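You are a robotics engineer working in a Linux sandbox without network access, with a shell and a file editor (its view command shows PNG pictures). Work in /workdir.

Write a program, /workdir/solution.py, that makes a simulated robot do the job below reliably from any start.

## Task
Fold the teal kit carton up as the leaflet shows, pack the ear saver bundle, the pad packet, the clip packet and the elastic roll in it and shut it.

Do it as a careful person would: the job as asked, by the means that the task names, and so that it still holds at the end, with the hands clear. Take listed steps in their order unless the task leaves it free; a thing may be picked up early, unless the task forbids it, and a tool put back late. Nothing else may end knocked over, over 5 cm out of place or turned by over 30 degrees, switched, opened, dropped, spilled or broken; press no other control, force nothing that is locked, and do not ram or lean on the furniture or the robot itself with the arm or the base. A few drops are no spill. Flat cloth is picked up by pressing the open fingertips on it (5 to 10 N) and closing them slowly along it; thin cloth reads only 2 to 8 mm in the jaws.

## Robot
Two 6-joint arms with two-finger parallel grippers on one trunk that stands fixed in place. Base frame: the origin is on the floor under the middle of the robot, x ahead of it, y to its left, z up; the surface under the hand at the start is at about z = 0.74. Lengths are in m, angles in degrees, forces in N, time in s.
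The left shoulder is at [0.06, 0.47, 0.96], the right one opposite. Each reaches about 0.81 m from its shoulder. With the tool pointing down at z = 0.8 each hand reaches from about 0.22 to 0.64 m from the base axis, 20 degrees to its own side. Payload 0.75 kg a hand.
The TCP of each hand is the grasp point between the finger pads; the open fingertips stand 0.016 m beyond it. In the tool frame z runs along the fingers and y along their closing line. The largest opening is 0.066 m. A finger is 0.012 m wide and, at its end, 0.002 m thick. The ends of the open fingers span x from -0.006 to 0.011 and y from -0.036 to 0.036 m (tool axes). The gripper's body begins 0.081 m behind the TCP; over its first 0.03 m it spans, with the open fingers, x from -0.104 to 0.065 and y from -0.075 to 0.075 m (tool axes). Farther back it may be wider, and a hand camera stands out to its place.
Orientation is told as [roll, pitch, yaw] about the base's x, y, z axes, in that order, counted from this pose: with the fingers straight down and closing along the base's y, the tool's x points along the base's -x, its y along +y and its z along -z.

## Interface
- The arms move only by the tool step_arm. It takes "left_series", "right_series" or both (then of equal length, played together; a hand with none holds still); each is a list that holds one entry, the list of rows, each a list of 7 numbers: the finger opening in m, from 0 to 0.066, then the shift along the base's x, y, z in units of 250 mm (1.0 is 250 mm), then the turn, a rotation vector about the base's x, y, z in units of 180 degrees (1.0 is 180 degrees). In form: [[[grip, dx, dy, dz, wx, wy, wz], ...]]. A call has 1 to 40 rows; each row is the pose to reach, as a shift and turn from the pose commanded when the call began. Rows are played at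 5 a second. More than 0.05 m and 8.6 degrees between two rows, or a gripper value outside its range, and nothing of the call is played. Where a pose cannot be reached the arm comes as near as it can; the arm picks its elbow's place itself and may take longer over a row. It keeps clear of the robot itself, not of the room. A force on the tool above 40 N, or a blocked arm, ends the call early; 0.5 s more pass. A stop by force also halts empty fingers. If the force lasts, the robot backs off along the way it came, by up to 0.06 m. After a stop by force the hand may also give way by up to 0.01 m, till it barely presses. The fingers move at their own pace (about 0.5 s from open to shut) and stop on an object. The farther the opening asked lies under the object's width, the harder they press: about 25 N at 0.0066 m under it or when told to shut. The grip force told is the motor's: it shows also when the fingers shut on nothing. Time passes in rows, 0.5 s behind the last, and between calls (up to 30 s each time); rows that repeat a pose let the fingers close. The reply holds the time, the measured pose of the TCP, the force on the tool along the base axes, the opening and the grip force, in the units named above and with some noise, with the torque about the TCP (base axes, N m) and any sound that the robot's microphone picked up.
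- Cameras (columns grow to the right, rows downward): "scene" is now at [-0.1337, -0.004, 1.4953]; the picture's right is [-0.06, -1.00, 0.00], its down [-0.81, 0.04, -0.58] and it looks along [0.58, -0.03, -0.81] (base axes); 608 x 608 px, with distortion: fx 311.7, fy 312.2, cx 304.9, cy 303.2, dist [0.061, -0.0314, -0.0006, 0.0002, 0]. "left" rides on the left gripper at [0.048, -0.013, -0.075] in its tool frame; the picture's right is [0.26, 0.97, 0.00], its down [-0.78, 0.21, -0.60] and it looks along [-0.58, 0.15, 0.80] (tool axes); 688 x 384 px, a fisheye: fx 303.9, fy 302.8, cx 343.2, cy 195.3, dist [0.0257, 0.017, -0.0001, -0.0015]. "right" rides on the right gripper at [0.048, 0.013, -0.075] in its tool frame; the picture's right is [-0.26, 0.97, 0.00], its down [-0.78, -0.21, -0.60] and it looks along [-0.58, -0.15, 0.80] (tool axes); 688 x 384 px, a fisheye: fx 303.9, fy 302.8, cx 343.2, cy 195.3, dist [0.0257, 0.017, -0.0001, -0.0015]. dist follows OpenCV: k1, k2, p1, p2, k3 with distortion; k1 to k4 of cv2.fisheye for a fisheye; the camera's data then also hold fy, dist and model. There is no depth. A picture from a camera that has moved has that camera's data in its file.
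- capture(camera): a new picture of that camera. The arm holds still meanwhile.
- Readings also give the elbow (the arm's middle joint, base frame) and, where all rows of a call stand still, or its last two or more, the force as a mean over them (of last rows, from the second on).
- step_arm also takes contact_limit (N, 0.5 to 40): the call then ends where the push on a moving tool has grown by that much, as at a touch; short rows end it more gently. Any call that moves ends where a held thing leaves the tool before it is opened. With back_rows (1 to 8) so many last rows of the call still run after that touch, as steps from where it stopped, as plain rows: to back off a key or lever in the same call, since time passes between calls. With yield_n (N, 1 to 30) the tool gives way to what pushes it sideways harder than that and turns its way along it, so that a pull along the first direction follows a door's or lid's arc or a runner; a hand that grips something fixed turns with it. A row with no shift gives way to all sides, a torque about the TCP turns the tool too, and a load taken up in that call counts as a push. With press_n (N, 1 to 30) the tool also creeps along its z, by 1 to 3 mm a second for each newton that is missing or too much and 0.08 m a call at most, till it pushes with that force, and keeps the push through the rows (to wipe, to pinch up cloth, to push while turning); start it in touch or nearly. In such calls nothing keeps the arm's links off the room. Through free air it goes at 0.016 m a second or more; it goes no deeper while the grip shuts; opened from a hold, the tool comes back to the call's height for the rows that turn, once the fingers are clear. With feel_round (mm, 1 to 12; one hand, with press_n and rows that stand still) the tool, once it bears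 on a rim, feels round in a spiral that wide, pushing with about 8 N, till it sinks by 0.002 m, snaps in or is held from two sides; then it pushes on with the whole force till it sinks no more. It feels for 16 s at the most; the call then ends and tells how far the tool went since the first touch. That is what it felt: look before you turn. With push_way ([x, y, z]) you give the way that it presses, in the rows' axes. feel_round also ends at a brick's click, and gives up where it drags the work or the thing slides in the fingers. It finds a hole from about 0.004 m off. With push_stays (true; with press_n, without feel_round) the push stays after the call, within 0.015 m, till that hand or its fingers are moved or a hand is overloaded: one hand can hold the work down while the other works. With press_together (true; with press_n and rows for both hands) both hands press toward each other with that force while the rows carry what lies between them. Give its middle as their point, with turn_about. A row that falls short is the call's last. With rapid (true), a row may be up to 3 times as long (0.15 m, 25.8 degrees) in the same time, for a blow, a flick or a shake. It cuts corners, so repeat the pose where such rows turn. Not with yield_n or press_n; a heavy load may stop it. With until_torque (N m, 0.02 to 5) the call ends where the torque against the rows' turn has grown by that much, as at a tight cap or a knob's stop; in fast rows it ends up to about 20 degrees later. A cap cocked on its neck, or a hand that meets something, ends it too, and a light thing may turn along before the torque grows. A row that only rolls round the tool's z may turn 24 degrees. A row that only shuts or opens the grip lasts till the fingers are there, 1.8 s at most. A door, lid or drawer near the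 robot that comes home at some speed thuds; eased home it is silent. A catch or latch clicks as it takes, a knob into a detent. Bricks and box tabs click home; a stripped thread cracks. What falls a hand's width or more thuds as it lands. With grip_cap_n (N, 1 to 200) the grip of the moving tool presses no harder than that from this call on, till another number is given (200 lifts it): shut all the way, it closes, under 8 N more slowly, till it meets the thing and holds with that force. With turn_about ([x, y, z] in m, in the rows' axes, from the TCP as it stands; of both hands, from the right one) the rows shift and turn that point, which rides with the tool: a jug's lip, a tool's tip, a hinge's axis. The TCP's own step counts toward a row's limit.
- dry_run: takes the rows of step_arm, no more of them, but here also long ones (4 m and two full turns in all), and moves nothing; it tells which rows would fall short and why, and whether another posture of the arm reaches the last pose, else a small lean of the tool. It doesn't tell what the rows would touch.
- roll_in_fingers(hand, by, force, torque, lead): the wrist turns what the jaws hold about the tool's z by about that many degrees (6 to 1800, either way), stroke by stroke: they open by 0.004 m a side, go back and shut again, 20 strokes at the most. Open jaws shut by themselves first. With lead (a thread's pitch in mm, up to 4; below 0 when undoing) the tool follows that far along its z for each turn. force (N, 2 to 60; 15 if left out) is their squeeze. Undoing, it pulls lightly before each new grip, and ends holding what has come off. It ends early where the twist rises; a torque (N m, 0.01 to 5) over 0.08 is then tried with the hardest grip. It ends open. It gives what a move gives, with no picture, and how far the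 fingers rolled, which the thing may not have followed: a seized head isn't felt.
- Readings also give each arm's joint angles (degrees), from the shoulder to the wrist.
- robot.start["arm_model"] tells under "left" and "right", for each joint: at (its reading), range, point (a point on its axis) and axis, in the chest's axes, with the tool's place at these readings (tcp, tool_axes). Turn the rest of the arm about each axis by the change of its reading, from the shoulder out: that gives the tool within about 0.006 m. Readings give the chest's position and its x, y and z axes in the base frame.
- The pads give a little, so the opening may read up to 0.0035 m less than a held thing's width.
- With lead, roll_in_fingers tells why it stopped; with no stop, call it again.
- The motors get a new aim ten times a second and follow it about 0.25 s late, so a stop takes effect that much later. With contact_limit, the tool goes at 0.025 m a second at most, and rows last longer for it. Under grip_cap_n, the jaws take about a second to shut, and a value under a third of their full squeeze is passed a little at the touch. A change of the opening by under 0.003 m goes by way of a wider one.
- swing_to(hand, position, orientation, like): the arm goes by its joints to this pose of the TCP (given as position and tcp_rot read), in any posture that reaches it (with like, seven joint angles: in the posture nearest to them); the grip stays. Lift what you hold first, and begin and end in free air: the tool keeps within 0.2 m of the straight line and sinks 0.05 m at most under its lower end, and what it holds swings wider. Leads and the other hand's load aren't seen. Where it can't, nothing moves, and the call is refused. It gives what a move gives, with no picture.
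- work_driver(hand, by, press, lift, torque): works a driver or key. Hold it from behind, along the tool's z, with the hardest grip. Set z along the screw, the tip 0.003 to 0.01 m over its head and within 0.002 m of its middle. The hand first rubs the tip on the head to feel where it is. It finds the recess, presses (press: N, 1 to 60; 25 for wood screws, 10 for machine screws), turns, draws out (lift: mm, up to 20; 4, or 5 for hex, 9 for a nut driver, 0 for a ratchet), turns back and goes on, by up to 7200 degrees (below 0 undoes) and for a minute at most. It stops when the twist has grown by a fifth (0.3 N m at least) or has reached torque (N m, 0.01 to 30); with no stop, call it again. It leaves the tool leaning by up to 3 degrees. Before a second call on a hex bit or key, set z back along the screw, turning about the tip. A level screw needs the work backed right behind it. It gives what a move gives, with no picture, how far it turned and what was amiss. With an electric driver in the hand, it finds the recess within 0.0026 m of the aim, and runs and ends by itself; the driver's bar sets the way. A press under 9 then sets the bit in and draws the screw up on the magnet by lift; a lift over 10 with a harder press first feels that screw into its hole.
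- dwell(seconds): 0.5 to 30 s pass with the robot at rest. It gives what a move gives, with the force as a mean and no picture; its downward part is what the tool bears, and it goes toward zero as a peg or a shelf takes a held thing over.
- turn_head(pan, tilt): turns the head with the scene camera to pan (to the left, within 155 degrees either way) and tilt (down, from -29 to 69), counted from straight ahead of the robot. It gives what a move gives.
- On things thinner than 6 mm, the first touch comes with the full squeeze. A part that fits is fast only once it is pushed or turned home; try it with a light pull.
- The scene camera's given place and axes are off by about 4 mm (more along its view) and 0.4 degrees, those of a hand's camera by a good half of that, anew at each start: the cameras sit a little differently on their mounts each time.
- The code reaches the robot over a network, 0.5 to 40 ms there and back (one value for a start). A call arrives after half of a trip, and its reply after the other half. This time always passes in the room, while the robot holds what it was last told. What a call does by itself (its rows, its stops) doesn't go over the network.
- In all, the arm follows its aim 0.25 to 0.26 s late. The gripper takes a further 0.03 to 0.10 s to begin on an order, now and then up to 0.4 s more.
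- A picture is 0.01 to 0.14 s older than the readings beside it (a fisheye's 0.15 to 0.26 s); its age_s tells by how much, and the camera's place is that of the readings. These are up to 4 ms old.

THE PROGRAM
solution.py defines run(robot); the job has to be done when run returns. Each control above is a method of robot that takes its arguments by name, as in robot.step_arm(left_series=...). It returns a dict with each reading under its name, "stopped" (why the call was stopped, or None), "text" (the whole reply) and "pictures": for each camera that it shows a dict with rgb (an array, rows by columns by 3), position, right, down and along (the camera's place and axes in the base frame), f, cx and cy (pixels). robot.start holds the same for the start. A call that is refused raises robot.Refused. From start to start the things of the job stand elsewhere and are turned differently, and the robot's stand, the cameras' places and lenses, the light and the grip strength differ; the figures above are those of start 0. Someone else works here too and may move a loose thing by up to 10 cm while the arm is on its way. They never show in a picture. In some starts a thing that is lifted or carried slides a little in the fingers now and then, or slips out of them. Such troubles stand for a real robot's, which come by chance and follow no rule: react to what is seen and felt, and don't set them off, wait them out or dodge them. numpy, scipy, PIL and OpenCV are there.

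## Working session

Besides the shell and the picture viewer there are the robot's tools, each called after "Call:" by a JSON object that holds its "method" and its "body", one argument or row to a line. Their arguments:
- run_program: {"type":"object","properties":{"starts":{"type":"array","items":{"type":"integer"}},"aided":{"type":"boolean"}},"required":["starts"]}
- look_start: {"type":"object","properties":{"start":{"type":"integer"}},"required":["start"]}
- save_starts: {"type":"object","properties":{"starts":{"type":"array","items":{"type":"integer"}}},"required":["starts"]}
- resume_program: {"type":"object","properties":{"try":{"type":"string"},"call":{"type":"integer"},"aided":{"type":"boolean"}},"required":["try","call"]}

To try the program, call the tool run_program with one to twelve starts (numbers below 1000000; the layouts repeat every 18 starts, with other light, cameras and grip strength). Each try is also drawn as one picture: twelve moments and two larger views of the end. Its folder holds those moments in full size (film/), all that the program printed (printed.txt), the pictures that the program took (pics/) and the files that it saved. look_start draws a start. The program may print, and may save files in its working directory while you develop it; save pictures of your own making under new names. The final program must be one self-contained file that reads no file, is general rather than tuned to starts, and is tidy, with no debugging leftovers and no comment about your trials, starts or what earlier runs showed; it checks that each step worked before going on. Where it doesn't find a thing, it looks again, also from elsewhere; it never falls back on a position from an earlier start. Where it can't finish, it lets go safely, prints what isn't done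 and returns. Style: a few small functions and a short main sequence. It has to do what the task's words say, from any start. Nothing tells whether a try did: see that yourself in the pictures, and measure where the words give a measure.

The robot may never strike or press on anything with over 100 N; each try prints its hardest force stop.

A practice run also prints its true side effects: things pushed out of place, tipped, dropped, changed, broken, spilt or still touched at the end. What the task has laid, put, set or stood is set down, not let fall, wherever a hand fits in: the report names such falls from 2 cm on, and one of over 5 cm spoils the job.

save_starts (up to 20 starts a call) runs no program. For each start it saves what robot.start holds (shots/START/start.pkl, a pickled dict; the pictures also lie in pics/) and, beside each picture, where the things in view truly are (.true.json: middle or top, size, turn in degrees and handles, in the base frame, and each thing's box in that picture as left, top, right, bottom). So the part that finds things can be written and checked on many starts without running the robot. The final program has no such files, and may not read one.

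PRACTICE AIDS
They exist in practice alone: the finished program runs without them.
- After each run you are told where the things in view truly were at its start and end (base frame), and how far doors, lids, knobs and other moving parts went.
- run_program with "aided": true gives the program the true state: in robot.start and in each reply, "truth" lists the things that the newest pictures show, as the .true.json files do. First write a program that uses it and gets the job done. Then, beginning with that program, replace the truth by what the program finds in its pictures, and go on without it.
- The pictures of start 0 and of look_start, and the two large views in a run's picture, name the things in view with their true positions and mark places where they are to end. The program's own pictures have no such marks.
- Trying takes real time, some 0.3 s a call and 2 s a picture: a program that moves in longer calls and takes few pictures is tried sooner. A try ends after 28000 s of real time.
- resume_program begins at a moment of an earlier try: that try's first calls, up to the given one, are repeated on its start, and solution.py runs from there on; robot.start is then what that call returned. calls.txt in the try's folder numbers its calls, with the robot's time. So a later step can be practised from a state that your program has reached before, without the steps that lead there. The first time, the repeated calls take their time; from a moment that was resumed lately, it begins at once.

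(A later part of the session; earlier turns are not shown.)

```bash
cd /workdir && ls && wc -l src/*.py && cat src/a_arm.py
```

```text
H.pkl
cal7.pkl
cam.py
dry.py
ex.py
fork0.py
geo0.py
head.py
lay.py
lg.py
lib0.py
lib1.py
lib2.py
lj.py
looks.pkl
m1.py
m2.py
m3.py
mk.py
mk.sh
mkset.py
mont.py
old
pics
pt.py
runs
sc.py
shots
solution.py
src
start0
t.py
vis0.py
vt.py
  258 src/a_arm.py
  131 src/b_carton.py
   40 src/b_kit.py
  248 src/c_see.py
   97 src/d_bench.py
  321 src/e_fold.py
  144 src/f_pack.py
   28 src/g_main.py
   58 src/x_debug.py
 1325 total
"""Folds the teal kit carton as its leaflet shows, packs the four parts of the kit in it and shuts it."""
import re
from collections import namedtuple
from contextlib import suppress
from functools import cached_property

import cv2
import numpy as np
from scipy import ndimage
from scipy.optimize import least_squares
from scipy.spatial import cKDTree
from scipy.spatial.transform import Rotation

X, Y, UP = np.eye(3)
TABLE = 0.74


class Failed(Exception):
    """A step could not be done."""


# ---------------------------------------------------------------- geometry

def unit(v):
    return np.asarray(v, float) / np.linalg.norm(v)


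def turn(axis, degrees):
    return Rotation.from_rotvec(np.radians(degrees) * np.asarray(axis, float)).as_matrix()


def toward(a, b, degrees):
    """Direction a, turned by so many degrees toward the direction b that is square to it."""
    return a * np.cos(np.radians(degrees)) + b * np.sin(np.radians(degrees))


def tool(along, closing):
    """Tool axes with the fingers pointing along one direction and closing along another."""
    z = unit(along)
    y = unit(closing - z * (closing @ z))
    return np.stack([np.cross(y, z), y, z], 1)


def leaning(heading, lean):
    """Tool axes with the fingers pointing down and, by lean degrees, toward a level heading."""
    return tool(toward(-UP, heading, lean), np.cross(UP, heading))


# ---------------------------------------------------------------- arms

DOWN = np.diag([-1.0, 1.0, -1.0])
SHOULDER = {'left': np.array([0.06, 0.47, 0.96]), 'right': np.array([0.06, -0.47, 0.96])}
DECK = np.array([0.187, 0, 0.842])
UPPER_ARM, FOREARM, WRIST_TO_TCP, TCP_TO_TIP, ELBOW_BEND = 0.30585, 0.3, 0.1998, 0.016, 11.227
FLANGE = turn(Y, -90) @ DOWN
JOINT_STIFFNESS = np.array([145, 265, 227, 100, 100, 10.4])
EASY_JOINTS = np.array([[-120, -70, 30, -170, 15, -170], [120, 66, 142, 170, 122, 170]])


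def links(side, q):
    """For joint angles q: the TCP, the tool axes, and each joint's axis and place."""
    waist = turn(UP, q[0])
    forearm = waist @ turn(Y, q[1] + q[2] - 90)
    rolled = forearm @ turn(X, q[3])
    axes = rolled @ turn(Y, q[4]) @ turn(X, q[5]) @ FLANGE
    elbow = SHOULDER[side] + toward(UP, waist[:, 0], q[1] + ELBOW_BEND) * UPPER_ARM
    wrist = elbow + forearm[:, 0] * FOREARM
    hinges = np.array([UP, waist[:, 1], waist[:, 1], forearm[:, 0], rolled[:, 1], axes[:, 2]])
    return wrist + axes[:, 2] * WRIST_TO_TCP, axes, hinges, np.array([SHOULDER[side]] * 2 + [elbow] + [wrist] * 3)


def forward(side, q):
    return links(side, q)[:2]


def inverse(side, tcp, axes):
    wrist = tcp - axes[:, 2] * WRIST_TO_TCP - SHOULDER[side]
    out = np.hypot(*wrist[:2])
    far = min(np.linalg.norm(wrist), UPPER_ARM + FOREARM - 1e-4)
    waist = np.degrees(np.arctan2(wrist[1], wrist[0]))
    rise = np.arccos((UPPER_ARM ** 2 + far ** 2 - FOREARM ** 2) / (2 * UPPER_ARM * far))
    inner = np.arccos((UPPER_ARM ** 2 + FOREARM ** 2 - far ** 2) / (2 * UPPER_ARM * FOREARM))
    shoulder = np.degrees(np.arctan2(out, wrist[2]) - rise) - ELBOW_BEND
    elbow = 180 - np.degrees(inner) + ELBOW_BEND
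    m = (turn(UP, waist) @ turn(Y, shoulder + elbow - 90)).T @ axes @ FLANGE.T
    hand = np.arctan2(m[1, 0], -m[2, 0]), np.arccos(np.clip(m[0, 0], -1, 1)), np.arctan2(m[0, 1], m[0, 2])
    return np.array([waist, shoulder, elbow, *np.degrees(hand)])


def lag(side, q, motion=0.0, push=np.zeros(3)):
    """Degrees by which the soft joints stay off their command, from weight, friction and a push at the tips."""
    tcp, axes, hinges, places = links(side, q)
    upper, fore = np.sin(np.radians(q[1] + ELBOW_BEND)), np.sin(np.radians(q[1] + q[2]))
    hand = hinges @ np.cross(UP, axes[:, 2])
    sag = np.array([0, 1.03 * upper + 0.78 * fore, 0.38 * fore, 0, 0, 0]) + hand * [0, 0.12, 0.21, 0.19, 0.13, 0]
    friction = np.array([0.16, 0.57 + 0.42 * sag[1], 0.4 + 0.09 * sag[2], 0.14, 0.23, 0.19])
    torque = np.cross(hinges, tcp + axes[:, 2] * TCP_TO_TIP - places) @ push
    return sag - motion * friction - np.degrees(torque / JOINT_STIFFNESS)


def within_a_row(start, goal):
    """The pose nearest to goal that one row may reach from start."""
    shift, spin = goal[0] - start[0], Rotation.from_matrix(goal[1] @ start[1].T).as_rotvec()
    return (start[0] + shift / max(1, np.linalg.norm(shift) / 0.048),
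            Rotation.from_rotvec(spin / max(1, np.linalg.norm(spin) / 0.14)).as_matrix() @ start[1])


class Aim:
    """Where a fingertip is to be: finger -1 or 1, or 0 for the middle between them.

    The jaws are expected to stand at gap and are told to go to gap less squeeze.
    """

    def __init__(self, tip, axes, gap=0.0, finger=0, push=np.zeros(3), squeeze=0.0):
        self.tip, self.axes, self.gap = np.asarray(tip, float), axes, gap
        self.finger, self.push, self.squeeze = finger, push, squeeze

    def but(self, **changes):
        return Aim(**{**vars(self), **changes})

    def moved(self, shift):
        return self.but(tip=self.tip + shift, push=np.zeros(3))

    def point(self, finger, gap):
        return self.tip + self.axes[:, 1] * (finger * gap - self.finger * self.gap) / 2

    def joints(self, side):
        return inverse(side, self.point(0, 0) - self.axes[:, 2] * TCP_TO_TIP, self.axes)

    def steps_to(self, goal, step, swing):
        start = self.point(goal.finger, goal.gap)
        spin = Rotation.from_matrix(goal.axes @ self.axes.T).as_rotvec()
        count = 1 + int(max(np.linalg.norm(goal.tip - start) / step, np.degrees(np.linalg.norm(spin)) / swing,
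                            np.linalg.norm(goal.push - self.push) / 5))
        return [goal.but(tip=start + (goal.tip - start) * f, push=self.push + (goal.push - self.push) * f,
                         axes=Rotation.from_rotvec(spin * f).as_matrix() @ self.axes)
                for f in np.arange(1, count + 1) / count]


class Hand:
    """One arm, moved by the true place of its fingertips."""

    def __init__(self, robot, side):
        self.robot, self.side, self.reply = robot, side, robot.start
        self.offsets = np.zeros(6)
        self.aim = self.here().but(gap=np.clip(self.width, 0, 0.066))
        self.command = self.other = None
        self.clicks = 0

    @property
    def width(self):
        return self.reply[self.side + '_width']

    def read_joints(self):
        axes = Rotation.from_euler('xyz', self.reply[self.side + '_tcp_rot'], degrees=True).as_matrix() @ DOWN
        return inverse(self.side, np.array(self.reply[self.side + '_position']), axes)

    def here(self):
        tcp, axes = forward(self.side, self.read_joints() + self.offsets)
        return Aim(tcp + axes[:, 2] * TCP_TO_TIP, axes, self.width)

    def error(self):
        """How far the fingertip stays off its aim."""
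        return self.here().point(self.aim.finger, self.aim.gap) - self.aim.tip

    def leeway(self, *aims):
        """The degrees that the most strained joint has to spare at these aims."""
        q = np.array([aim.joints(self.side) for aim in aims])
        return np.minimum(q - EASY_JOINTS[0], EASY_JOINTS[1] - q).min()

    def swing(self, aim):
        """Goes to the aim by the joints, which also makes the arm's commanded pose known."""
        q = aim.joints(self.side)
        tcp, axes = forward(self.side, q - self.offsets - lag(self.side, q))
        angles = Rotation.from_matrix(axes @ DOWN).as_euler('xyz', degrees=True)
        self.reply = self.other.reply = self.robot.swing_to(hand=self.side, position=tcp.tolist(),
                                                            orientation=angles.tolist())
        self.command = tcp, axes
        self.aim = self.aim.but(tip=aim.point(0, 0), axes=aim.axes, finger=0, push=np.zeros(3))
        return not self.reply['stopped']

    def row(self, pose, gap):
        origin, axes = self.command
        return [float(np.clip(gap, 0, 0.066)), *((pose[0] - origin) / 0.25).tolist(),
                *(Rotation.from_matrix(pose[1] @ axes.T).as_rotvec() / np.pi).tolist()]

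    def can_reach(self, aim):
        """Whether the joints have leeway at the aim and the robot lets the hand come down on it."""
        if self.leeway(aim) < 0:
            return False
        joints = [aim.moved(UP * height).joints(self.side) - self.offsets for height in (0.075, 0)]
        reply = self.robot.dry_run(**{self.side + '_series': [[self.row(forward(self.side, q), aim.gap) for q in joints]]})
        return 'fall short' not in reply['text']

    def play(self, aims, **options):
        """Plays one row for each aim and returns how many of them are done with."""
        joints = np.array([aim.joints(self.side) for aim in [self.aim] + aims])
        motion = np.clip(np.diff(joints, axis=0) / 0.03, -1, 1)
        arrived = np.flatnonzero(~motion[1:].any(1)) + 1
        motion[arrived] = motion[arrived - 1]
        rows, pose = [], self.command
        for q, moving, aim in zip(joints[1:], motion, aims):
            pose = within_a_row(pose, forward(self.side, q - self.offsets - lag(self.side, q, moving, aim.push)))
            rows.append(self.row(pose, aim.gap - aim.squeeze))
        self.reply = self.other.reply = self.robot.step_arm(**{self.side + '_series': [rows]}, **options)
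        self.clicks += self.reply.get('heard', '').count('click')
        short = next((text for key, text in self.reply.items() if 'out of reach' in key), None)
        if not self.reply['stopped'] and not short:
            self.aim, self.command = aims[-1], pose
            return len(aims)
        say('STOP', len(rows), (self.reply['stopped'] or short)[:80])  # DEBUG
        row = re.search(r'row (\d+)', self.reply['stopped'] or short)
        last = min(int(row[1]), len(aims)) if row else len(aims)
        self.aim, held = aims[last - 1], self.other.aim
        self.take_stock()
        if held.push.any():
            self.other.go(held)
        return last if short else last - 1

    def take_stock(self):
        """Makes the commanded poses of both arms known again, since a stop of either resets both."""
        for _ in range(4):
            if all(hand.swing(hand.here()) for hand in (self, self.other)):
                return
        raise Failed('the arms keep stopping')

    def go(self, *goals, step=0.025, swing=7, wait=0, cap=None):
        """Moves through the goals, waits so many rows at the last, and carries on after a jolt has stopped it."""
        aims = []
        for start, goal in zip((self.aim,) + goals, goals):
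            aims += start.steps_to(goal, step, swing)
        aims += aims[-1:] * (2 + wait)
        stops = 0
        while aims:
            done = self.play(aims[:40], **({'grip_cap_n': cap} if cap else {}))
            stopped, aims = done < len(aims[:40]), aims[done:]
            if stopped:
                stops += 1
                if stops > 4:
                    raise Failed(f'the {self.side} arm is blocked')
                aims = self.aim.steps_to(aims[0], step, swing) + aims[1:]

    def rise(self, height=0.08):
        self.go(self.aim.moved(UP * height))

    def shut(self, force=27):
        self.go(self.aim.but(tip=self.aim.point(0, 0), finger=0, gap=0.0), wait=3, cap=force)
        return self.width

    def open(self, gap):
        self.go(self.aim.but(tip=self.aim.point(0, 0), finger=0, gap=gap, squeeze=0.0))

    def press(self, point, axes, force=22):
        """Sets the shut fingers on a point and leaves them pressing down there."""
        aim = Aim(point, axes)
        self.go(aim.moved(UP * 0.08), aim.moved(UP * 0.006))
        self.go(aim.but(push=-UP * force), step=0.003)
```

```bash
cd /workdir && cat src/b_carton.py src/b_kit.py src/d_bench.py
```

```text
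# ---------------------------------------------------------------- the carton

SIDE, END, WALL, WING, CARD = 0.0965, 0.1016, 0.0533, 0.092, 0.003
NEAR, FAR, BACK, FRONT = 1, -1, 1, -1


def mirrored(*half):
    return [*half, *[(-x, y) for x, y in half[::-1]]]


def blank():
    """Each panel's parent, a point of its crease, its way out from there and its outline, in mm on the flat blank."""
    yield 'base', None, (0, 0), X, mirrored((96.5, -101.6), (96.5, 101.7))
    for s in (NEAR, FAR):
        yield ('side', s), 'base', (96.5 * s, 0), X * s, np.multiply(
            [(96.5, -98.3), (149.8, -98.3), (149.8, 98.3), (96.5, 98.3)], (s, 1))
        for e in (BACK, FRONT):
            yield ('ear', s, e), ('side', s), (0, 98.3 * e), Y * e, np.multiply(
                [(100.6, 98.3), (148, 98.3), (148, 138), (138, 157.6), (100.6, 157.6)], (s, e))
    yield 'front', 'base', (0, -101.6), -Y, mirrored((96.7, -101.6), (96.7, -154.5))
    yield 'top', 'front', (0, -154.5), -Y, mirrored((94.2, -154.5), (94, -161.3))
    yield 'inner', 'top', (0, -161.3), -Y, mirrored((94, -161.3), (91, -213), (71, -213), (69, -216), (38, -216), (36, -213))
    yield 'back', 'base', (0, 101.7), Y, mirrored((96.6, 101.7), (96.6, 154.8))
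    yield 'lid', 'back', (0, 154.8), Y, mirrored((92, 154.8), (92, 347.8))
    for s in (NEAR, FAR):
        yield ('wing', s), 'lid', (92 * s, 0), X * s, np.multiply(
            [(92, 160.3), (103.7, 164.2), (116, 175), (126.5, 190), (136.8, 210.5), (136.8, 322.5), (92, 340)], (s, 1))
    yield 'flap', 'lid', (0, 347.8), Y, mirrored((87, 347.8), (75, 391.3))


Panel = namedtuple('Panel', 'parent crease out outline')
PANELS = {name: Panel(parent, np.r_[crease, 0] / 1000, out, np.pad(outline, [(0, 0), (0, 1)]) / 1000)
          for name, parent, crease, out, outline in blank()}


def carries(name, other):
    return other is not None and (other == name or carries(name, PANELS[other].parent))


class Rim:
    """Points along the edges of all panels of the flat blank."""

    def __init__(self):
        self.chart = np.full((1300, 640), -1, np.int16)
        points, outward, panels = [], [], []
        for k, panel in enumerate(PANELS.values()):
            cv2.fillPoly(self.chart, [self.cells(panel.outline)], k)
            sense = np.sign(cv2.contourArea(self.cells(panel.outline), True))
            for a, b in zip(panel.outline, np.roll(panel.outline, -1, 0)):
                count = 1 + int(np.linalg.norm(b - a) / 0.003)
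                points += list(np.linspace(a, b, 2 * count + 1)[1::2])
                outward += [np.cross(unit(b - a), UP) * sense] * count
                panels += [k] * count
        self.points, self.outward, self.panel = np.array(points), np.array(outward), np.array(panels)
        self.neighbour = self.panel_at(self.points + self.outward * 0.001)
        self.moved_by = np.array([[carries(name, other) for name in PANELS] for other in PANELS])[self.panel]

    @staticmethod
    def cells(points):
        return np.clip(points[..., :2] * 2000 + (320.5, 460.5), 0, (639, 1299)).astype(np.int32)

    def panel_at(self, points):
        cells = self.cells(points)
        return self.chart[cells[..., 1], cells[..., 0]]


RIM = Rim()


class Carton:
    """Where the carton lies, with its x toward the near side and its y toward the lid, and how far each panel is folded."""

    def __init__(self, x, y, yaw=180.0, folds=()):
        self.origin, self.yaw, self.axes = np.array([x, y, TABLE]), yaw, turn(UP, yaw)
        self.folds = {**dict.fromkeys(PANELS, 0.0), **dict(folds)}

    def at(self, *point):
        return self.origin + self.axes @ point

    def on(self, name, point):
        """Where a point of a panel, given on the flat blank, is now."""
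        axes, shift = (part[list(PANELS).index(name)] for part in self.frames)
        return axes @ point + shift

    def distance(self, other):
        return max(np.linalg.norm(self.at(0, y, 0) - other.at(0, y, 0)) for y in (-0.15, 0.25))

    def folded(self, folds):
        return Carton(*self.origin[:2], self.yaw, {**self.folds, **folds})

    def changed(self, x, y, yaw, *folds):
        """The carton shifted, turned and folded further by so much."""
        more = dict(zip(list(PANELS)[1:], folds))
        return Carton(*self.origin[:2] + (x, y), self.yaw + yaw, {k: a + more.get(k, 0) for k, a in self.folds.items()})

    @cached_property
    def frames(self):
        """For each panel, the turn and the shift that take its points from the flat blank to where they are."""
        frames = {None: (self.axes, self.origin + UP * CARD / 2)}
        for name, panel in PANELS.items():
            axes, shift = frames[panel.parent]
            folded = axes @ turn(np.cross(panel.out, UP), self.folds[name])
            frames[name] = folded, shift + (axes - folded) @ panel.crease
        return tuple(np.array(part[1:]) for part in zip(*frames.values()))

    def outlines(self):
        return [panel.outline @ axes.T + shift for panel, axes, shift in zip(PANELS.values(), *self.frames)]

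    def edges_seen_from(self, eye):
        """Which rim points bound a teal face for that eye, where they are, and which way is out of the face."""
        axes, shifts = self.frames
        eyes = np.einsum('kji,kj->ki', axes, eye - shifts)
        face = np.sign(eyes[:, 2])
        index = np.flatnonzero((RIM.neighbour < 0) | (face[RIM.neighbour] != face[RIM.panel]))
        k = RIM.panel[index]
        points = np.einsum('nij,nj->ni', axes[k], RIM.points[index] + np.outer(face[k], UP * CARD / 2)) + shifts[k]
        rays = (points - eye) @ axes
        reach = -eyes[:, None, 2] / (rays[..., 2] + 1e-12)
        pierced = RIM.panel_at(eyes[:, None] + rays * reach[..., None]) == np.arange(len(axes))[:, None]
        seen = ~(pierced & (reach > 0) & (reach < 0.995)).any(0)
        return index[seen], points[seen], np.einsum('nij,nj->ni', axes[k], RIM.outward[index])[seen]

    def rates(self, index, points, slopes):
        """How a measure with these slopes at these rim points grows with each argument of changed."""
        axes, shifts = self.frames
        hinges = np.einsum('kij,kj->ki', axes, [np.cross(p.out, UP) if p.parent else UP for p in PANELS.values()])
        creases = np.einsum('kij,kj->ki', axes, [p.crease for p in PANELS.values()]) + shifts
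        turning = np.cross(points, slopes) @ hinges.T - slopes @ np.cross(hinges, creases).T
        return np.c_[slopes[:, :2], np.radians(turning) * RIM.moved_by[index]]


# ---------------------------------------------------------------- the kit

def rectangle(length, width):
    return np.array([(1, 1, 0), (-1, 1, 0), (-1, -1, 0), (1, -1, 0)]) * (length / 2, width / 2, 0)


class Part(namedtuple('Part', 'name colour length width x y yaw', defaults=(0.42, 0.1, 0.0))):
    HEIGHT = 0.021

    @property
    def middle(self):
        return np.array([self.x, self.y, TABLE])

    @property
    def round(self):
        return self.length == self.width

    def changed(self, x, y, yaw):
        return self._replace(x=self.x + x, y=self.y + y, yaw=self.yaw + yaw)

    def symmetries(self):
        """The same part, told with each yaw along which the hand can take it."""
        across = self._replace(length=self.width, width=self.length, yaw=self.yaw + 90)
        return [part.changed(0, 0, yaw) for part in (self, across) if part.width < 0.06
                for yaw in range(0, 360, 20 if self.round else 180)]

    def outlines(self):
        foot = rectangle(self.length, self.width)
        if self.round:
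            foot = np.array([toward(X, Y, angle) for angle in range(0, 360, 20)]) * self.width / 2
        foot = foot @ turn(UP, self.yaw).T + self.middle
        return [np.r_[foot, foot + UP * self.HEIGHT]]


KIT = [Part('ear saver bundle', 'purple', 0.12, 0.024), Part('pad packet', 'yellow', 0.08, 0.048),
       Part('clip packet', 'green', 0.056, 0.04), Part('elastic roll', 'black', 0.05, 0.05)]
SLOTS = {'ear saver bundle': (0, -0.05, 0), 'pad packet': (-0.04, 0.018, 90),
         'clip packet': (0.042, 0.054, 90), 'elastic roll': (0.04, -0.006, 90)}


# ---------------------------------------------------------------- the bench

# Poses to view the blank from: shift in cm, then heading, forward lean and sideways lean in degrees.
TOURS = {'left': [(5, -5, 7, -135, 0, -30), (-5, 5, 13, -135, 25, -30), (0, 0, 13, -90, 0, -30),
                  (0, 0, 7, -90, 25, 30), (-5, -5, 13, 0, 0, 30), (0, 0, 13, 45, -25, 30)],
         'right': [(0, -9, 7, -90, 25, 0), (0, 9, 7, -45, -25, -30), (5, -9, 7, 0, -25, -30),
                   (-5, 9, 7, 0, 25, 30), (-5, 9, 7, 90, 25, 0), (5, 0, 7, 90, 0, 30)]}


class Bench:
    """The robot and what it knows of the things on the table."""

    def __init__(self, robot):
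        self.robot = robot
        self.hands = self.left, self.right = Hand(robot, 'left'), Hand(robot, 'right')
        self.left.other, self.right.other = self.right, self.left
        self.cameras = {None: Camera('scene'), **{hand: Camera(hand.side, hand) for hand in self.hands}}
        self.carton = self.overview = self.clutter = None
        self.parts = {}

    def view(self, hand=None):
        camera = self.cameras[hand]
        return View(camera, self.robot.capture(camera=camera.name)['pictures'][camera.name])

    def stand_by(self, *hands):
        """Takes the hands up and out of the scene camera's way."""
        for hand in hands or self.hands:
            hand.go(Aim([0.3, 0.85 * SHOULDER[hand.side][1], TABLE + 0.21], leaning(X, 0), 0.066), step=0.04, swing=8)

    def locate(self, hand, *doubtful):
        """Finds the carton anew with the scene camera and that hand's; returns how far off it was thought to be."""
        for turns in (range(-24, 25, 4), range(-90, 91, 4)):
            found = find_carton(self.carton, [self.view(), self.view(hand)], doubtful, turns)
            if found:
                report(self, found, doubtful)  # DEBUG
                off, self.carton = found.distance(self.carton), found
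                return off
            self.stand_by(hand)
        raise Failed('the carton is not to be seen')

    def survey(self, along=0.05, *doubtful):
        """Finds the carton with the right hand over it, and follows it if it is not where it was."""
        for _ in range(4):
            self.right.go(Aim(self.carton.at(0, along, 0.13), leaning(-self.carton.axes[:, 1], 0), 0.066))
            if self.locate(self.right, *doubtful) < 0.025:
                return self.carton
        raise Failed('the carton does not lie still')

    def find(self, kind):
        """Finds a part of the kit, from the head or else from the left hand at several places."""
        part = find_part(kind, self.view(), 0.3)
        for x, y in [(0.3, 0.2), (0.3, 0.04), (0.44, 0.08)]:
            if not part:
                self.left.go(Aim([x, y, TABLE + 0.19], leaning(X, -20), 0.066))
                part = find_part(kind, self.view(self.left), 0.3)
        if not part:
            raise Failed(f'the {kind.name} is not to be seen')
        self.parts[kind.name] = part
        report_part(self, part)  # DEBUG


def get_bearings(bench):
    """Finds the blank and learns, from views all round it, where the hands and the cameras truly are."""
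    bench.left.take_stock()
    bench.stand_by()
    for pan in (-15, 15, 0):
        views = [bench.view()]
        carton = find_carton(Carton(0.4, -0.2), views, turns=range(-90, 91, 4))
        if not carton:
            bench.robot.turn_head(pan=pan, tilt=54)
            continue
        x, y, _ = carton.origin
        for hand, spot in zip(bench.hands, [(0.35, np.clip(y + 0.2, 0.04, 0.1)), np.clip((x, y), (0.36, -0.26), (0.42, -0.2))]):
            for *shift, heading, lean, roll in TOURS[hand.side]:
                axes = leaning(toward(X, Y, heading), lean) @ turn(X, roll)
                hand.go(Aim(np.r_[spot, TABLE] + np.divide(shift, 100), axes, 0.066), step=0.04, swing=8)
                views.append(bench.view(hand))
            bench.stand_by(hand)
        bench.carton = fit(carton, views, [70, 50, 35, 25, 18, 12, 8, 5, 3, 3],
                           [(0.003, 0.004)] + [(0.015, 0.06)] * (len(views) - 1), 0.001)
        again = find_carton(carton, [bench.view()])
        if again and again.distance(carton) < 0.003 and calibrate(bench.cameras.values(), views) < 4:
            return
    raise Failed('no steady view of the blank')


def survey_table(bench):
    """Finds the parts of the kit and charts everything else that stands on the table."""
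    view = bench.overview = bench.view()
    bench.carton = find_carton(bench.carton, [view]) or bench.carton
    for kind in KIT:
        bench.find(kind)
    known = drawn(view.cast(outline) for thing in [bench.carton, *bench.parts.values()] for outline in thing.outlines())
    known |= GRID[..., 0] < view.cast(DECK)[0]
    bench.clutter = widened(ndimage.binary_opening(~view.colours['wood'] & ~widened(known, 0.012), iterations=2), 0.005)
```

```bash
cd /workdir && cat src/e_fold.py
```

```text
# ---------------------------------------------------------------- folding

class Fork:
    """The open hand astride a flat panel: one fingertip pins the card inside the crease, the other works the edge."""

    def __init__(self, hand, carton, name, along):
        self.hand, self.panel = hand, PANELS[name]
        self.crease_point = self.panel.crease + abs(np.cross(self.panel.out, UP)) * along
        self.width = ((self.panel.outline - self.panel.crease) @ self.panel.out).max()
        self.out, self.sign = carton.axes @ self.panel.out, self.panel.out @ (X - Y)
        self.span = (self.width + 0.067) / 2
        inside = self.crease_point - self.panel.out * (self.span - self.width) + UP * CARD
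        self.perch, self.pin = carton.on(self.panel.parent, inside), carton.at(*inside)
        self.level = 0.0

    def aim(self, roll, gap, force, squeeze=0.0, draw=0):
        axes = tool(toward(-UP, self.out, roll), toward(self.out, UP, roll) * self.sign)
        return Aim(self.pin.copy(), axes, gap, -self.sign, -UP * force - self.out * draw, squeeze)

    def above(self, height=0.075):
        return self.aim(0, 0.066, 0).but(tip=self.perch + UP * height)

    def leeway(self):
        return self.hand.leeway(*[self.aim(roll, 0.05, 0).moved(-self.out * drag) for roll in (-5, 48) for drag in (0, 0.02)])

    def height(self, finger):
        return self.hand.here().point(finger * self.sign, self.span)[2]

    def follow(self):
        self.pin += self.out * ((self.hand.here().point(-self.sign, self.hand.width) - self.pin) @ self.out)

    def feel(self):
        """Touches the card with one fingertip and the table with the other to learn where both bear."""
        hand, aim = self.hand, self.aim
        hand.go(self.above(0.008), aim(0, 0.066, 0).moved(UP * 0.008), step=0.015)
        hand.go(aim(0, 0.066, 13), step=0.002)
        self.pin[2] = self.height(-1)
        hand.go(aim(-5.5, 0.066, 13).but(tip=self.pin + UP * 0.003), swing=3)
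        table = self.height(1)
        level = np.degrees((table - self.pin[2]) / self.span)
        hand.go(aim(level + 1, 0.066, 15))
        self.level = level + 0.4 - np.degrees((self.height(1) - table) / self.span)
        rep(hand, 'table %.1f card %.1f level %.1f' % (table * 1000 - 740, self.pin[2] * 1000 - 740, self.level))  # DEBUG

    def nip(self):
        gap = min(self.span, self.hand.width - 0.006)
        self.hand.go(self.aim(self.level, gap, 15, gap), wait=4, cap=10)
        self.follow()
        rep(self.hand, 'nip')  # DEBUG
        return self.hand.width

    def rock(self, drag):
        """Rocks the nipped edge up over the pinning finger and lets it spring back.

        Dragging the card meanwhile adds the table's friction to the nip, which an unbroken crease needs.
        """
        hand, aim, gap = self.hand, self.aim, self.hand.width
        stages = []
        for roll in (0, 0, 0, 2, 4.5, 7, 10, 13, 16, 20) if drag else (7, 14, 20):
            self.pin -= self.out * drag / 10
            stages.append(aim(self.level + roll, gap, 21 if drag else 15, 0.008, 7 if drag else 0))
        hand.go(*stages, aim(self.level + 48, gap, 16, 0.014), cap=14)
        rep(hand, 'top')  # DEBUG
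        self.follow()
        gap, wide = hand.width, min(0.066, hand.width + 0.016)
        hand.go(aim(20, gap, 14, 0.003), *[aim(12, wide, 12)] * 2, aim(self.level, wide, 15), cap=10)

    def fold(self):
        """Closes the jaws on the half-raised panel while rocking it past upright; tells whether they now hold it."""
        hand, aim = self.hand, self.aim
        first, *gaps = np.linspace(0.74 * self.width, 0.006, 6)
        hand.go(*[aim(self.level, first, 14, 0.003)] * 3, aim(25, first, 15, 0.006),
                *[aim(min(46, 32 + 7 * i), gap, 14, 0.004) for i, gap in enumerate(gaps)],
                aim(46, CARD, 12, CARD), wait=3, cap=27)
        rep(hand, 'face')  # DEBUG
        self.follow()
        hand.go(aim(0, CARD, 4, CARD))
        return 0.001 < hand.width < 0.005

    def take(self):
        """Works the panel up until the jaws hold it upright; tells whether they do."""
        self.feel()
        raised = 0
        for tries in range(4):
            gap = self.nip()
            flat = gap > self.width
            if gap < 0.006 or flat and tries > 1:
                return False
            self.rock(0.022 if flat else 0)
            raised += 0 if flat else 2 if gap < 0.8 * self.width else 1
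            if raised >= 2:
                break
        return self.fold()

    def carry(self, place):
        self.out = place.axes @ self.panel.out
        self.pin[:2] = (place.at(*self.crease_point) - self.out * CARD / 2)[:2]
        self.hand.go(self.aim(0, CARD, 2, CARD), step=0.012, swing=3)
        rep(self.hand, 'carried')  # DEBUG

    def let_go(self):
        self.hand.go(*[self.aim(0, gap, 4) for gap in (0.012, 0.022, 0.032)], self.aim(0, 0.036, 0).moved(UP * 0.008))

    def crease(self, last_gap):
        """Steps back from the folded panel and presses it nearly flat, so that it springs back to upright."""
        hand, aim = self.hand, self.aim
        self.pin -= self.out * (self.width - 0.007)
        hand.go(aim(0, 0.066, 0).moved(UP * 0.008))
        hand.go(aim(0, 0.066, 15), step=0.003)
        stages = [aim(roll, gap / 1000, 15) for roll, gap in [(0, 60), (3, 54), (10, 50), (22, 47), (34, 43)]]
        stages += [aim(44, gap, 15) for gap in np.linspace(0.039, last_gap, 6)]
        hand.go(*stages, wait=22, cap=14)
        rep(hand, 'over')  # DEBUG
        hand.go(*stages[::-1], stages[0].moved(UP * 0.003))


def easiest_fork(bench, name):
    alongs = {'side': np.arange(-0.06, 0.061, 0.02), 'wing': [0.25]}.get(name[0], [0.0])
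    forks = [Fork(bench.right, bench.carton, name, along) for along in sorted(alongs, key=abs)]
    return max(forks, key=lambda fork: min(fork.leeway(), 8))


def stand_up(bench, name, place, last_gap=None):
    """Folds a flat panel up, draws the carton by it to a place and, with a last gap, creases the panel there."""
    for _ in range(6):
        bench.right.go(easiest_fork(bench, name).above())
        if bench.locate(bench.right) > 0.012:
            continue
        fork = easiest_fork(bench, name)
        held = fork.take()
        if held:
            fork.carry(place)
            bench.carton = place.folded({**bench.carton.folds, name: 90 if last_gap else 70})
        fork.let_go()
        if held and last_gap:
            fork.crease(last_gap)
        bench.right.go(bench.right.aim.moved(UP * (fork.perch[2] - TABLE + 0.07)), step=0.015)
        rep(bench.right, 'rest')  # DEBUG
        if held:
            return
    raise Failed('a panel would not come up')


def fold_sides(bench):
    if easiest_fork(bench, ('side', NEAR)).leeway() > 0:
        stand_up(bench, ('side', NEAR), Carton(0.378, -0.16, 178), 0.016)
        stand_up(bench, ('side', FAR), Carton(0.378, -0.13), 0.016)
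    else:
        stand_up(bench, ('side', FAR), Carton(0.41, -0.13, 173), 0.016)
        stand_up(bench, ('side', NEAR), Carton(0.378, -0.13), 0.016)


def fold_ear(hand, carton, side, end):
    """Sweeps an ear round with one finger and pinches it against its side wall, so that it springs back to square."""
    inward, ahead = -carton.axes[:, 0] * side, carton.axes[:, 1] * end
    axes = leaning(-ahead, 35)
    hinge = carton.on(('side', side), np.array([(SIDE + 0.0185) * side, 0.0983 * end, 0]))
    path = [Aim(hinge + (inward * across + ahead * along) / 1000, axes, gap / 1000, np.sign(axes[:, 1] @ inward))
            for across, along, gap in [(-24, 38, 0), (-8, 45, 14), (6, 46, 28), (19, 42, 42), (31, 33, 54), (39, 20, 62),
                                       (43, 5, 62), (41, -10, 56), (35, -22, 44), (26, -27, 31), (16, -28, 19), (7, -28, 9)]]
    hand.go(path[0].moved(UP * 0.06), *path, path[-1].but(squeeze=0.004), wait=4, cap=27)
    rep(hand, 'ear over')  # DEBUG
    hand.go(*path[:-8:-1], path[-7].moved(UP * 0.06))
    rep(hand, 'ear rest')  # DEBUG


def hold_down(hand, carton, along, lean, force=22):
    """Pins the carton's floor to the table, with the hand leaning out of the other one's way."""
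    away = carton.axes[:, 1] * (1 if hand.side == 'left' else -1)
    hand.press(carton.at(0, along, CARD), tool(toward(-UP, away, lean), -carton.axes[:, 1]), force)
    rep(hand, 'hold')  # DEBUG


def fold_ears(bench):
    carton = bench.survey(0.05, ('side', NEAR), ('side', FAR))
    for hand, end in ((bench.right, BACK), (bench.left, FRONT)):
        hand.go(Aim(carton.at(0, 0.17 * end, 0.1), leaning(-carton.axes[:, 1] * end, 25), 0.066))
        hold_down(hand.other, carton, -0.05 * end, 27)
        bench.locate(hand)
        carton = bench.carton
        for side in (FAR, NEAR):
            fold_ear(hand, carton, side, end)
            bench.carton = bench.carton.folded({('ear', side, end): 92})
        hand.other.rise()


def astride_front(carton, ahead, height, lean, gap, pitch=15, down=0, squeeze=0):
    """The left hand across the front wall, with its inner fingertip so many mm outside the crease and over the table."""
    out = -carton.axes[:, 1]
    axes = tool(toward(-UP, -out, lean), toward(out, -UP, lean)) @ turn(Y, -pitch)
    return Aim(carton.at(0.01, -END - ahead / 1000, height / 1000), axes, gap / 1000, -1, -UP * down, squeeze / 1000)


def front_grip(carton, down=3, lean=0):
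    return astride_front(carton, -8.3, 8, lean, 10 - 0.8 * min(lean, 0), down=down, squeeze=30)


def get_under_front(bench):
    """Lifts the carton by a side wall, so that the left fingers can slide under the front panels."""
    left, right = bench.hands
    left.go(astride_front(bench.carton, 130, 80, 42, 0, 0))
    carton = bench.survey()
    grip = Aim(carton.at(SIDE, -0.04, 0.01), leaning(-carton.axes[:, 1], 0), 0.04)
    right.go(grip.moved(UP * 0.06), grip)
    if right.shut() < 0.001:
        raise Failed('the side wall is not in the fingers')
    right.go(right.aim.moved(UP * 0.028), step=0.007)
    left.go(astride_front(carton, 135, 30, 42, 0, 0), astride_front(carton, 125, 9, 42, 0, 0), astride_front(carton, 100, 9, 42, 0, 0))
    rep(left, 'under')  # DEBUG
    right.go(grip.but(gap=0.0).moved(UP * 0.003), step=0.007)
    right.open(0.04)
    right.rise(0.06)


def roll_front_wall(bench):
    """Lifts the front panels over the ears, rolls them down inside and works the tabs into their slots."""
    left = bench.left
    get_under_front(bench)
    bench.locate(bench.right)
    carton = bench.carton
    hold_down(bench.right, carton, 0.04, 28, 25)
    left.go(*[astride_front(carton, *stage) for stage in [
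        (96, 30, 45, 0, 0), (85, 48, 45, 0, 0), (60, 55, 45, 0, 0), (32, 70, 45, 20, 0), (8, 78, 45, 50, 0),
        (-10, 75, 45, 62, 0), (-28, 66, 42, 66, 5), (-40, 56, 35, 66, 10, 6), (-42, 44, 22, 60, 15, 10),
        (-36, 30, 10, 48, 15, 10), (-26, 18, 0, 32, 15, 8), (-17, 8, 0, 22, 15, 4)]], step=0.008, swing=4, cap=27)
    rep(left, 'rolled')  # DEBUG
    left.go(front_grip(carton), step=0.004, wait=3, cap=200)
    rep(left, 'pinch')  # DEBUG
    for _ in range(4):
        if left.clicks >= 2:
            break
        left.go(front_grip(carton, 12, -12), swing=3)
        rep(left, 'shear')  # DEBUG
        left.go(front_grip(carton, 16), swing=3, wait=2)
        rep(left, 'back')  # DEBUG
    if left.clicks < 2:
        raise Failed('the tabs would not click home')
    bench.carton = carton.folded({'front': 90, 'top': 85, 'inner': 95})
    bench.right.rise()


def behind_lid(carton, wall, lid, along=0.054, lean=None):
    """The open right hand with its upper finger on the lid and, unless a lean is given, its lower on the back wall."""
    back = carton.axes[:, 1]
    lean = lean or np.degrees(np.arccos(along * np.sin(np.radians(lid)) / 0.066 + 0.01))
    tip = carton.folded({'back': wall, 'lid': lid}).on('lid', np.array([0, END + WALL + along, -CARD / 2]))
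    return Aim(tip, tool(toward(-UP, -back, lean), toward(-back, UP, lean)), 0.066, 1)


def raise_back_wall(bench):
    """Tips the carton, so that the right fingers get under the lid's end, and swings lid and back wall upright."""
    left, right = bench.hands
    carton = Carton(0.378, -0.02).folded(bench.carton.folds)

    def under(wall, along=0.212):
        return behind_lid(carton, wall, 0, along, 42 + wall / 4).but(gap=0.0)

    left.go(front_grip(carton), step=0.012, swing=3)
    right.go(under(20, 0.3), under(5, 0.28))
    left.go(front_grip(carton, 0, 12).moved(UP * 0.012), swing=3)
    rep(left, 'tipped')  # DEBUG
    right.go(under(3), step=0.012)
    left.go(front_grip(carton, 2, 3), swing=3)
    left.go(astride_front(carton, -20, 10, 0, 36), astride_front(carton, -20, 80, 0, 66))
    bench.carton = carton
    bench.locate(left)
    carton = bench.carton
    left.press(carton.at(0.01, -0.098, 0.057), leaning(carton.axes[:, 1], 0), 20)
    rep(left, 'seated')  # DEBUG
    left.rise(0.03)
    hold_down(left, carton, 0.0, 18)
    right.go(*[under(wall) for wall in range(8, 89, 8)])
    rep(right, 'lid lifted')  # DEBUG
    right.go(*[under(wall) for wall in range(80, 15, -16)], under(16, 0.29), under(40, 0.29))
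    left.rise()
    rep(right, 'lid rest')  # DEBUG
    bench.carton = carton.folded({'back': 24})
    bench.stand_by(left)


def fold_wings_and_flap(bench):
    stand_up(bench, ('wing', FAR), Carton(0.41, -0.02), 0.008)
    stand_up(bench, ('wing', NEAR), Carton(0.39, -0.02), 0.008)
    stand_up(bench, 'flap', Carton(0.372, -0.005))


def before_front(carton, ahead, height, down=0):
    return Aim(carton.at(0, -END - ahead / 1000, height / 1000), leaning(carton.axes[:, 1], 47), 0.066, push=-UP * down)


def shut_lid(bench):
    """Swings the lid over with the right hand while the left keeps the box from sliding and then tucks the flap in."""
    left, right = bench.hands
    carton = bench.carton
    left.go(Aim(carton.at(0, -0.12, 0.12), leaning(carton.axes[:, 1], 5), 0.066))
    bench.locate(left)
    carton = bench.carton
    low = carton.folds['back'] - 8
    right.go(behind_lid(carton, 35, 0, 0.28, 35).but(gap=0.0), behind_lid(carton, low, 0, 0.25, 45).but(gap=0.0))
    left.go(before_front(carton, 40, 90), before_front(carton, 9, 40))
    right.go(behind_lid(carton, low, 0, 0.16, 48).but(gap=0.0), *[behind_lid(carton, *stage) for stage in [
        (35, 0, 0.15, 58), (55, 0, 0.14, 66), (70, 2, 0.1, 66), (80, 3, 0.054, 66)]])
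    right.go(behind_lid(carton, 90, 8, lean=66), behind_lid(carton, 90, 22, lean=66), step=0.008)
    for lids in ((28, 35, 43, 50), (60, 68)):
        right.go(*[behind_lid(carton, 90, lid) for lid in lids], step=0.006)
        rep(right, 'lid %d' % lids[-1])  # DEBUG
    left.go(before_front(carton, 24, 50), before_front(carton, 24, 106))
    left.go(before_front(carton, -16, 106), step=0.006)
    rep(left, 'tuck')  # DEBUG
    left.go(before_front(carton, -15, 66), step=0.008)
    right.go(behind_lid(carton, 90, 81).but(push=-UP * 4), step=0.004)
    rep(right, '81')  # DEBUG
    left.go(*[before_front(carton, *stage) for stage in [(20, 70), (20, 115), (-28, 115), (-28, 75)]])
    left.go(before_front(carton, -28, 62, 1), step=0.005, wait=25)
    rep(left, 'shut')  # DEBUG
    right.go(right.aim.moved(-right.aim.axes[:, 2] * 0.12))
    left.go(before_front(carton, -28, 90), before_front(carton, 60, 130))
    rep(left, 'free')  # DEBUG
    bench.stand_by()
```

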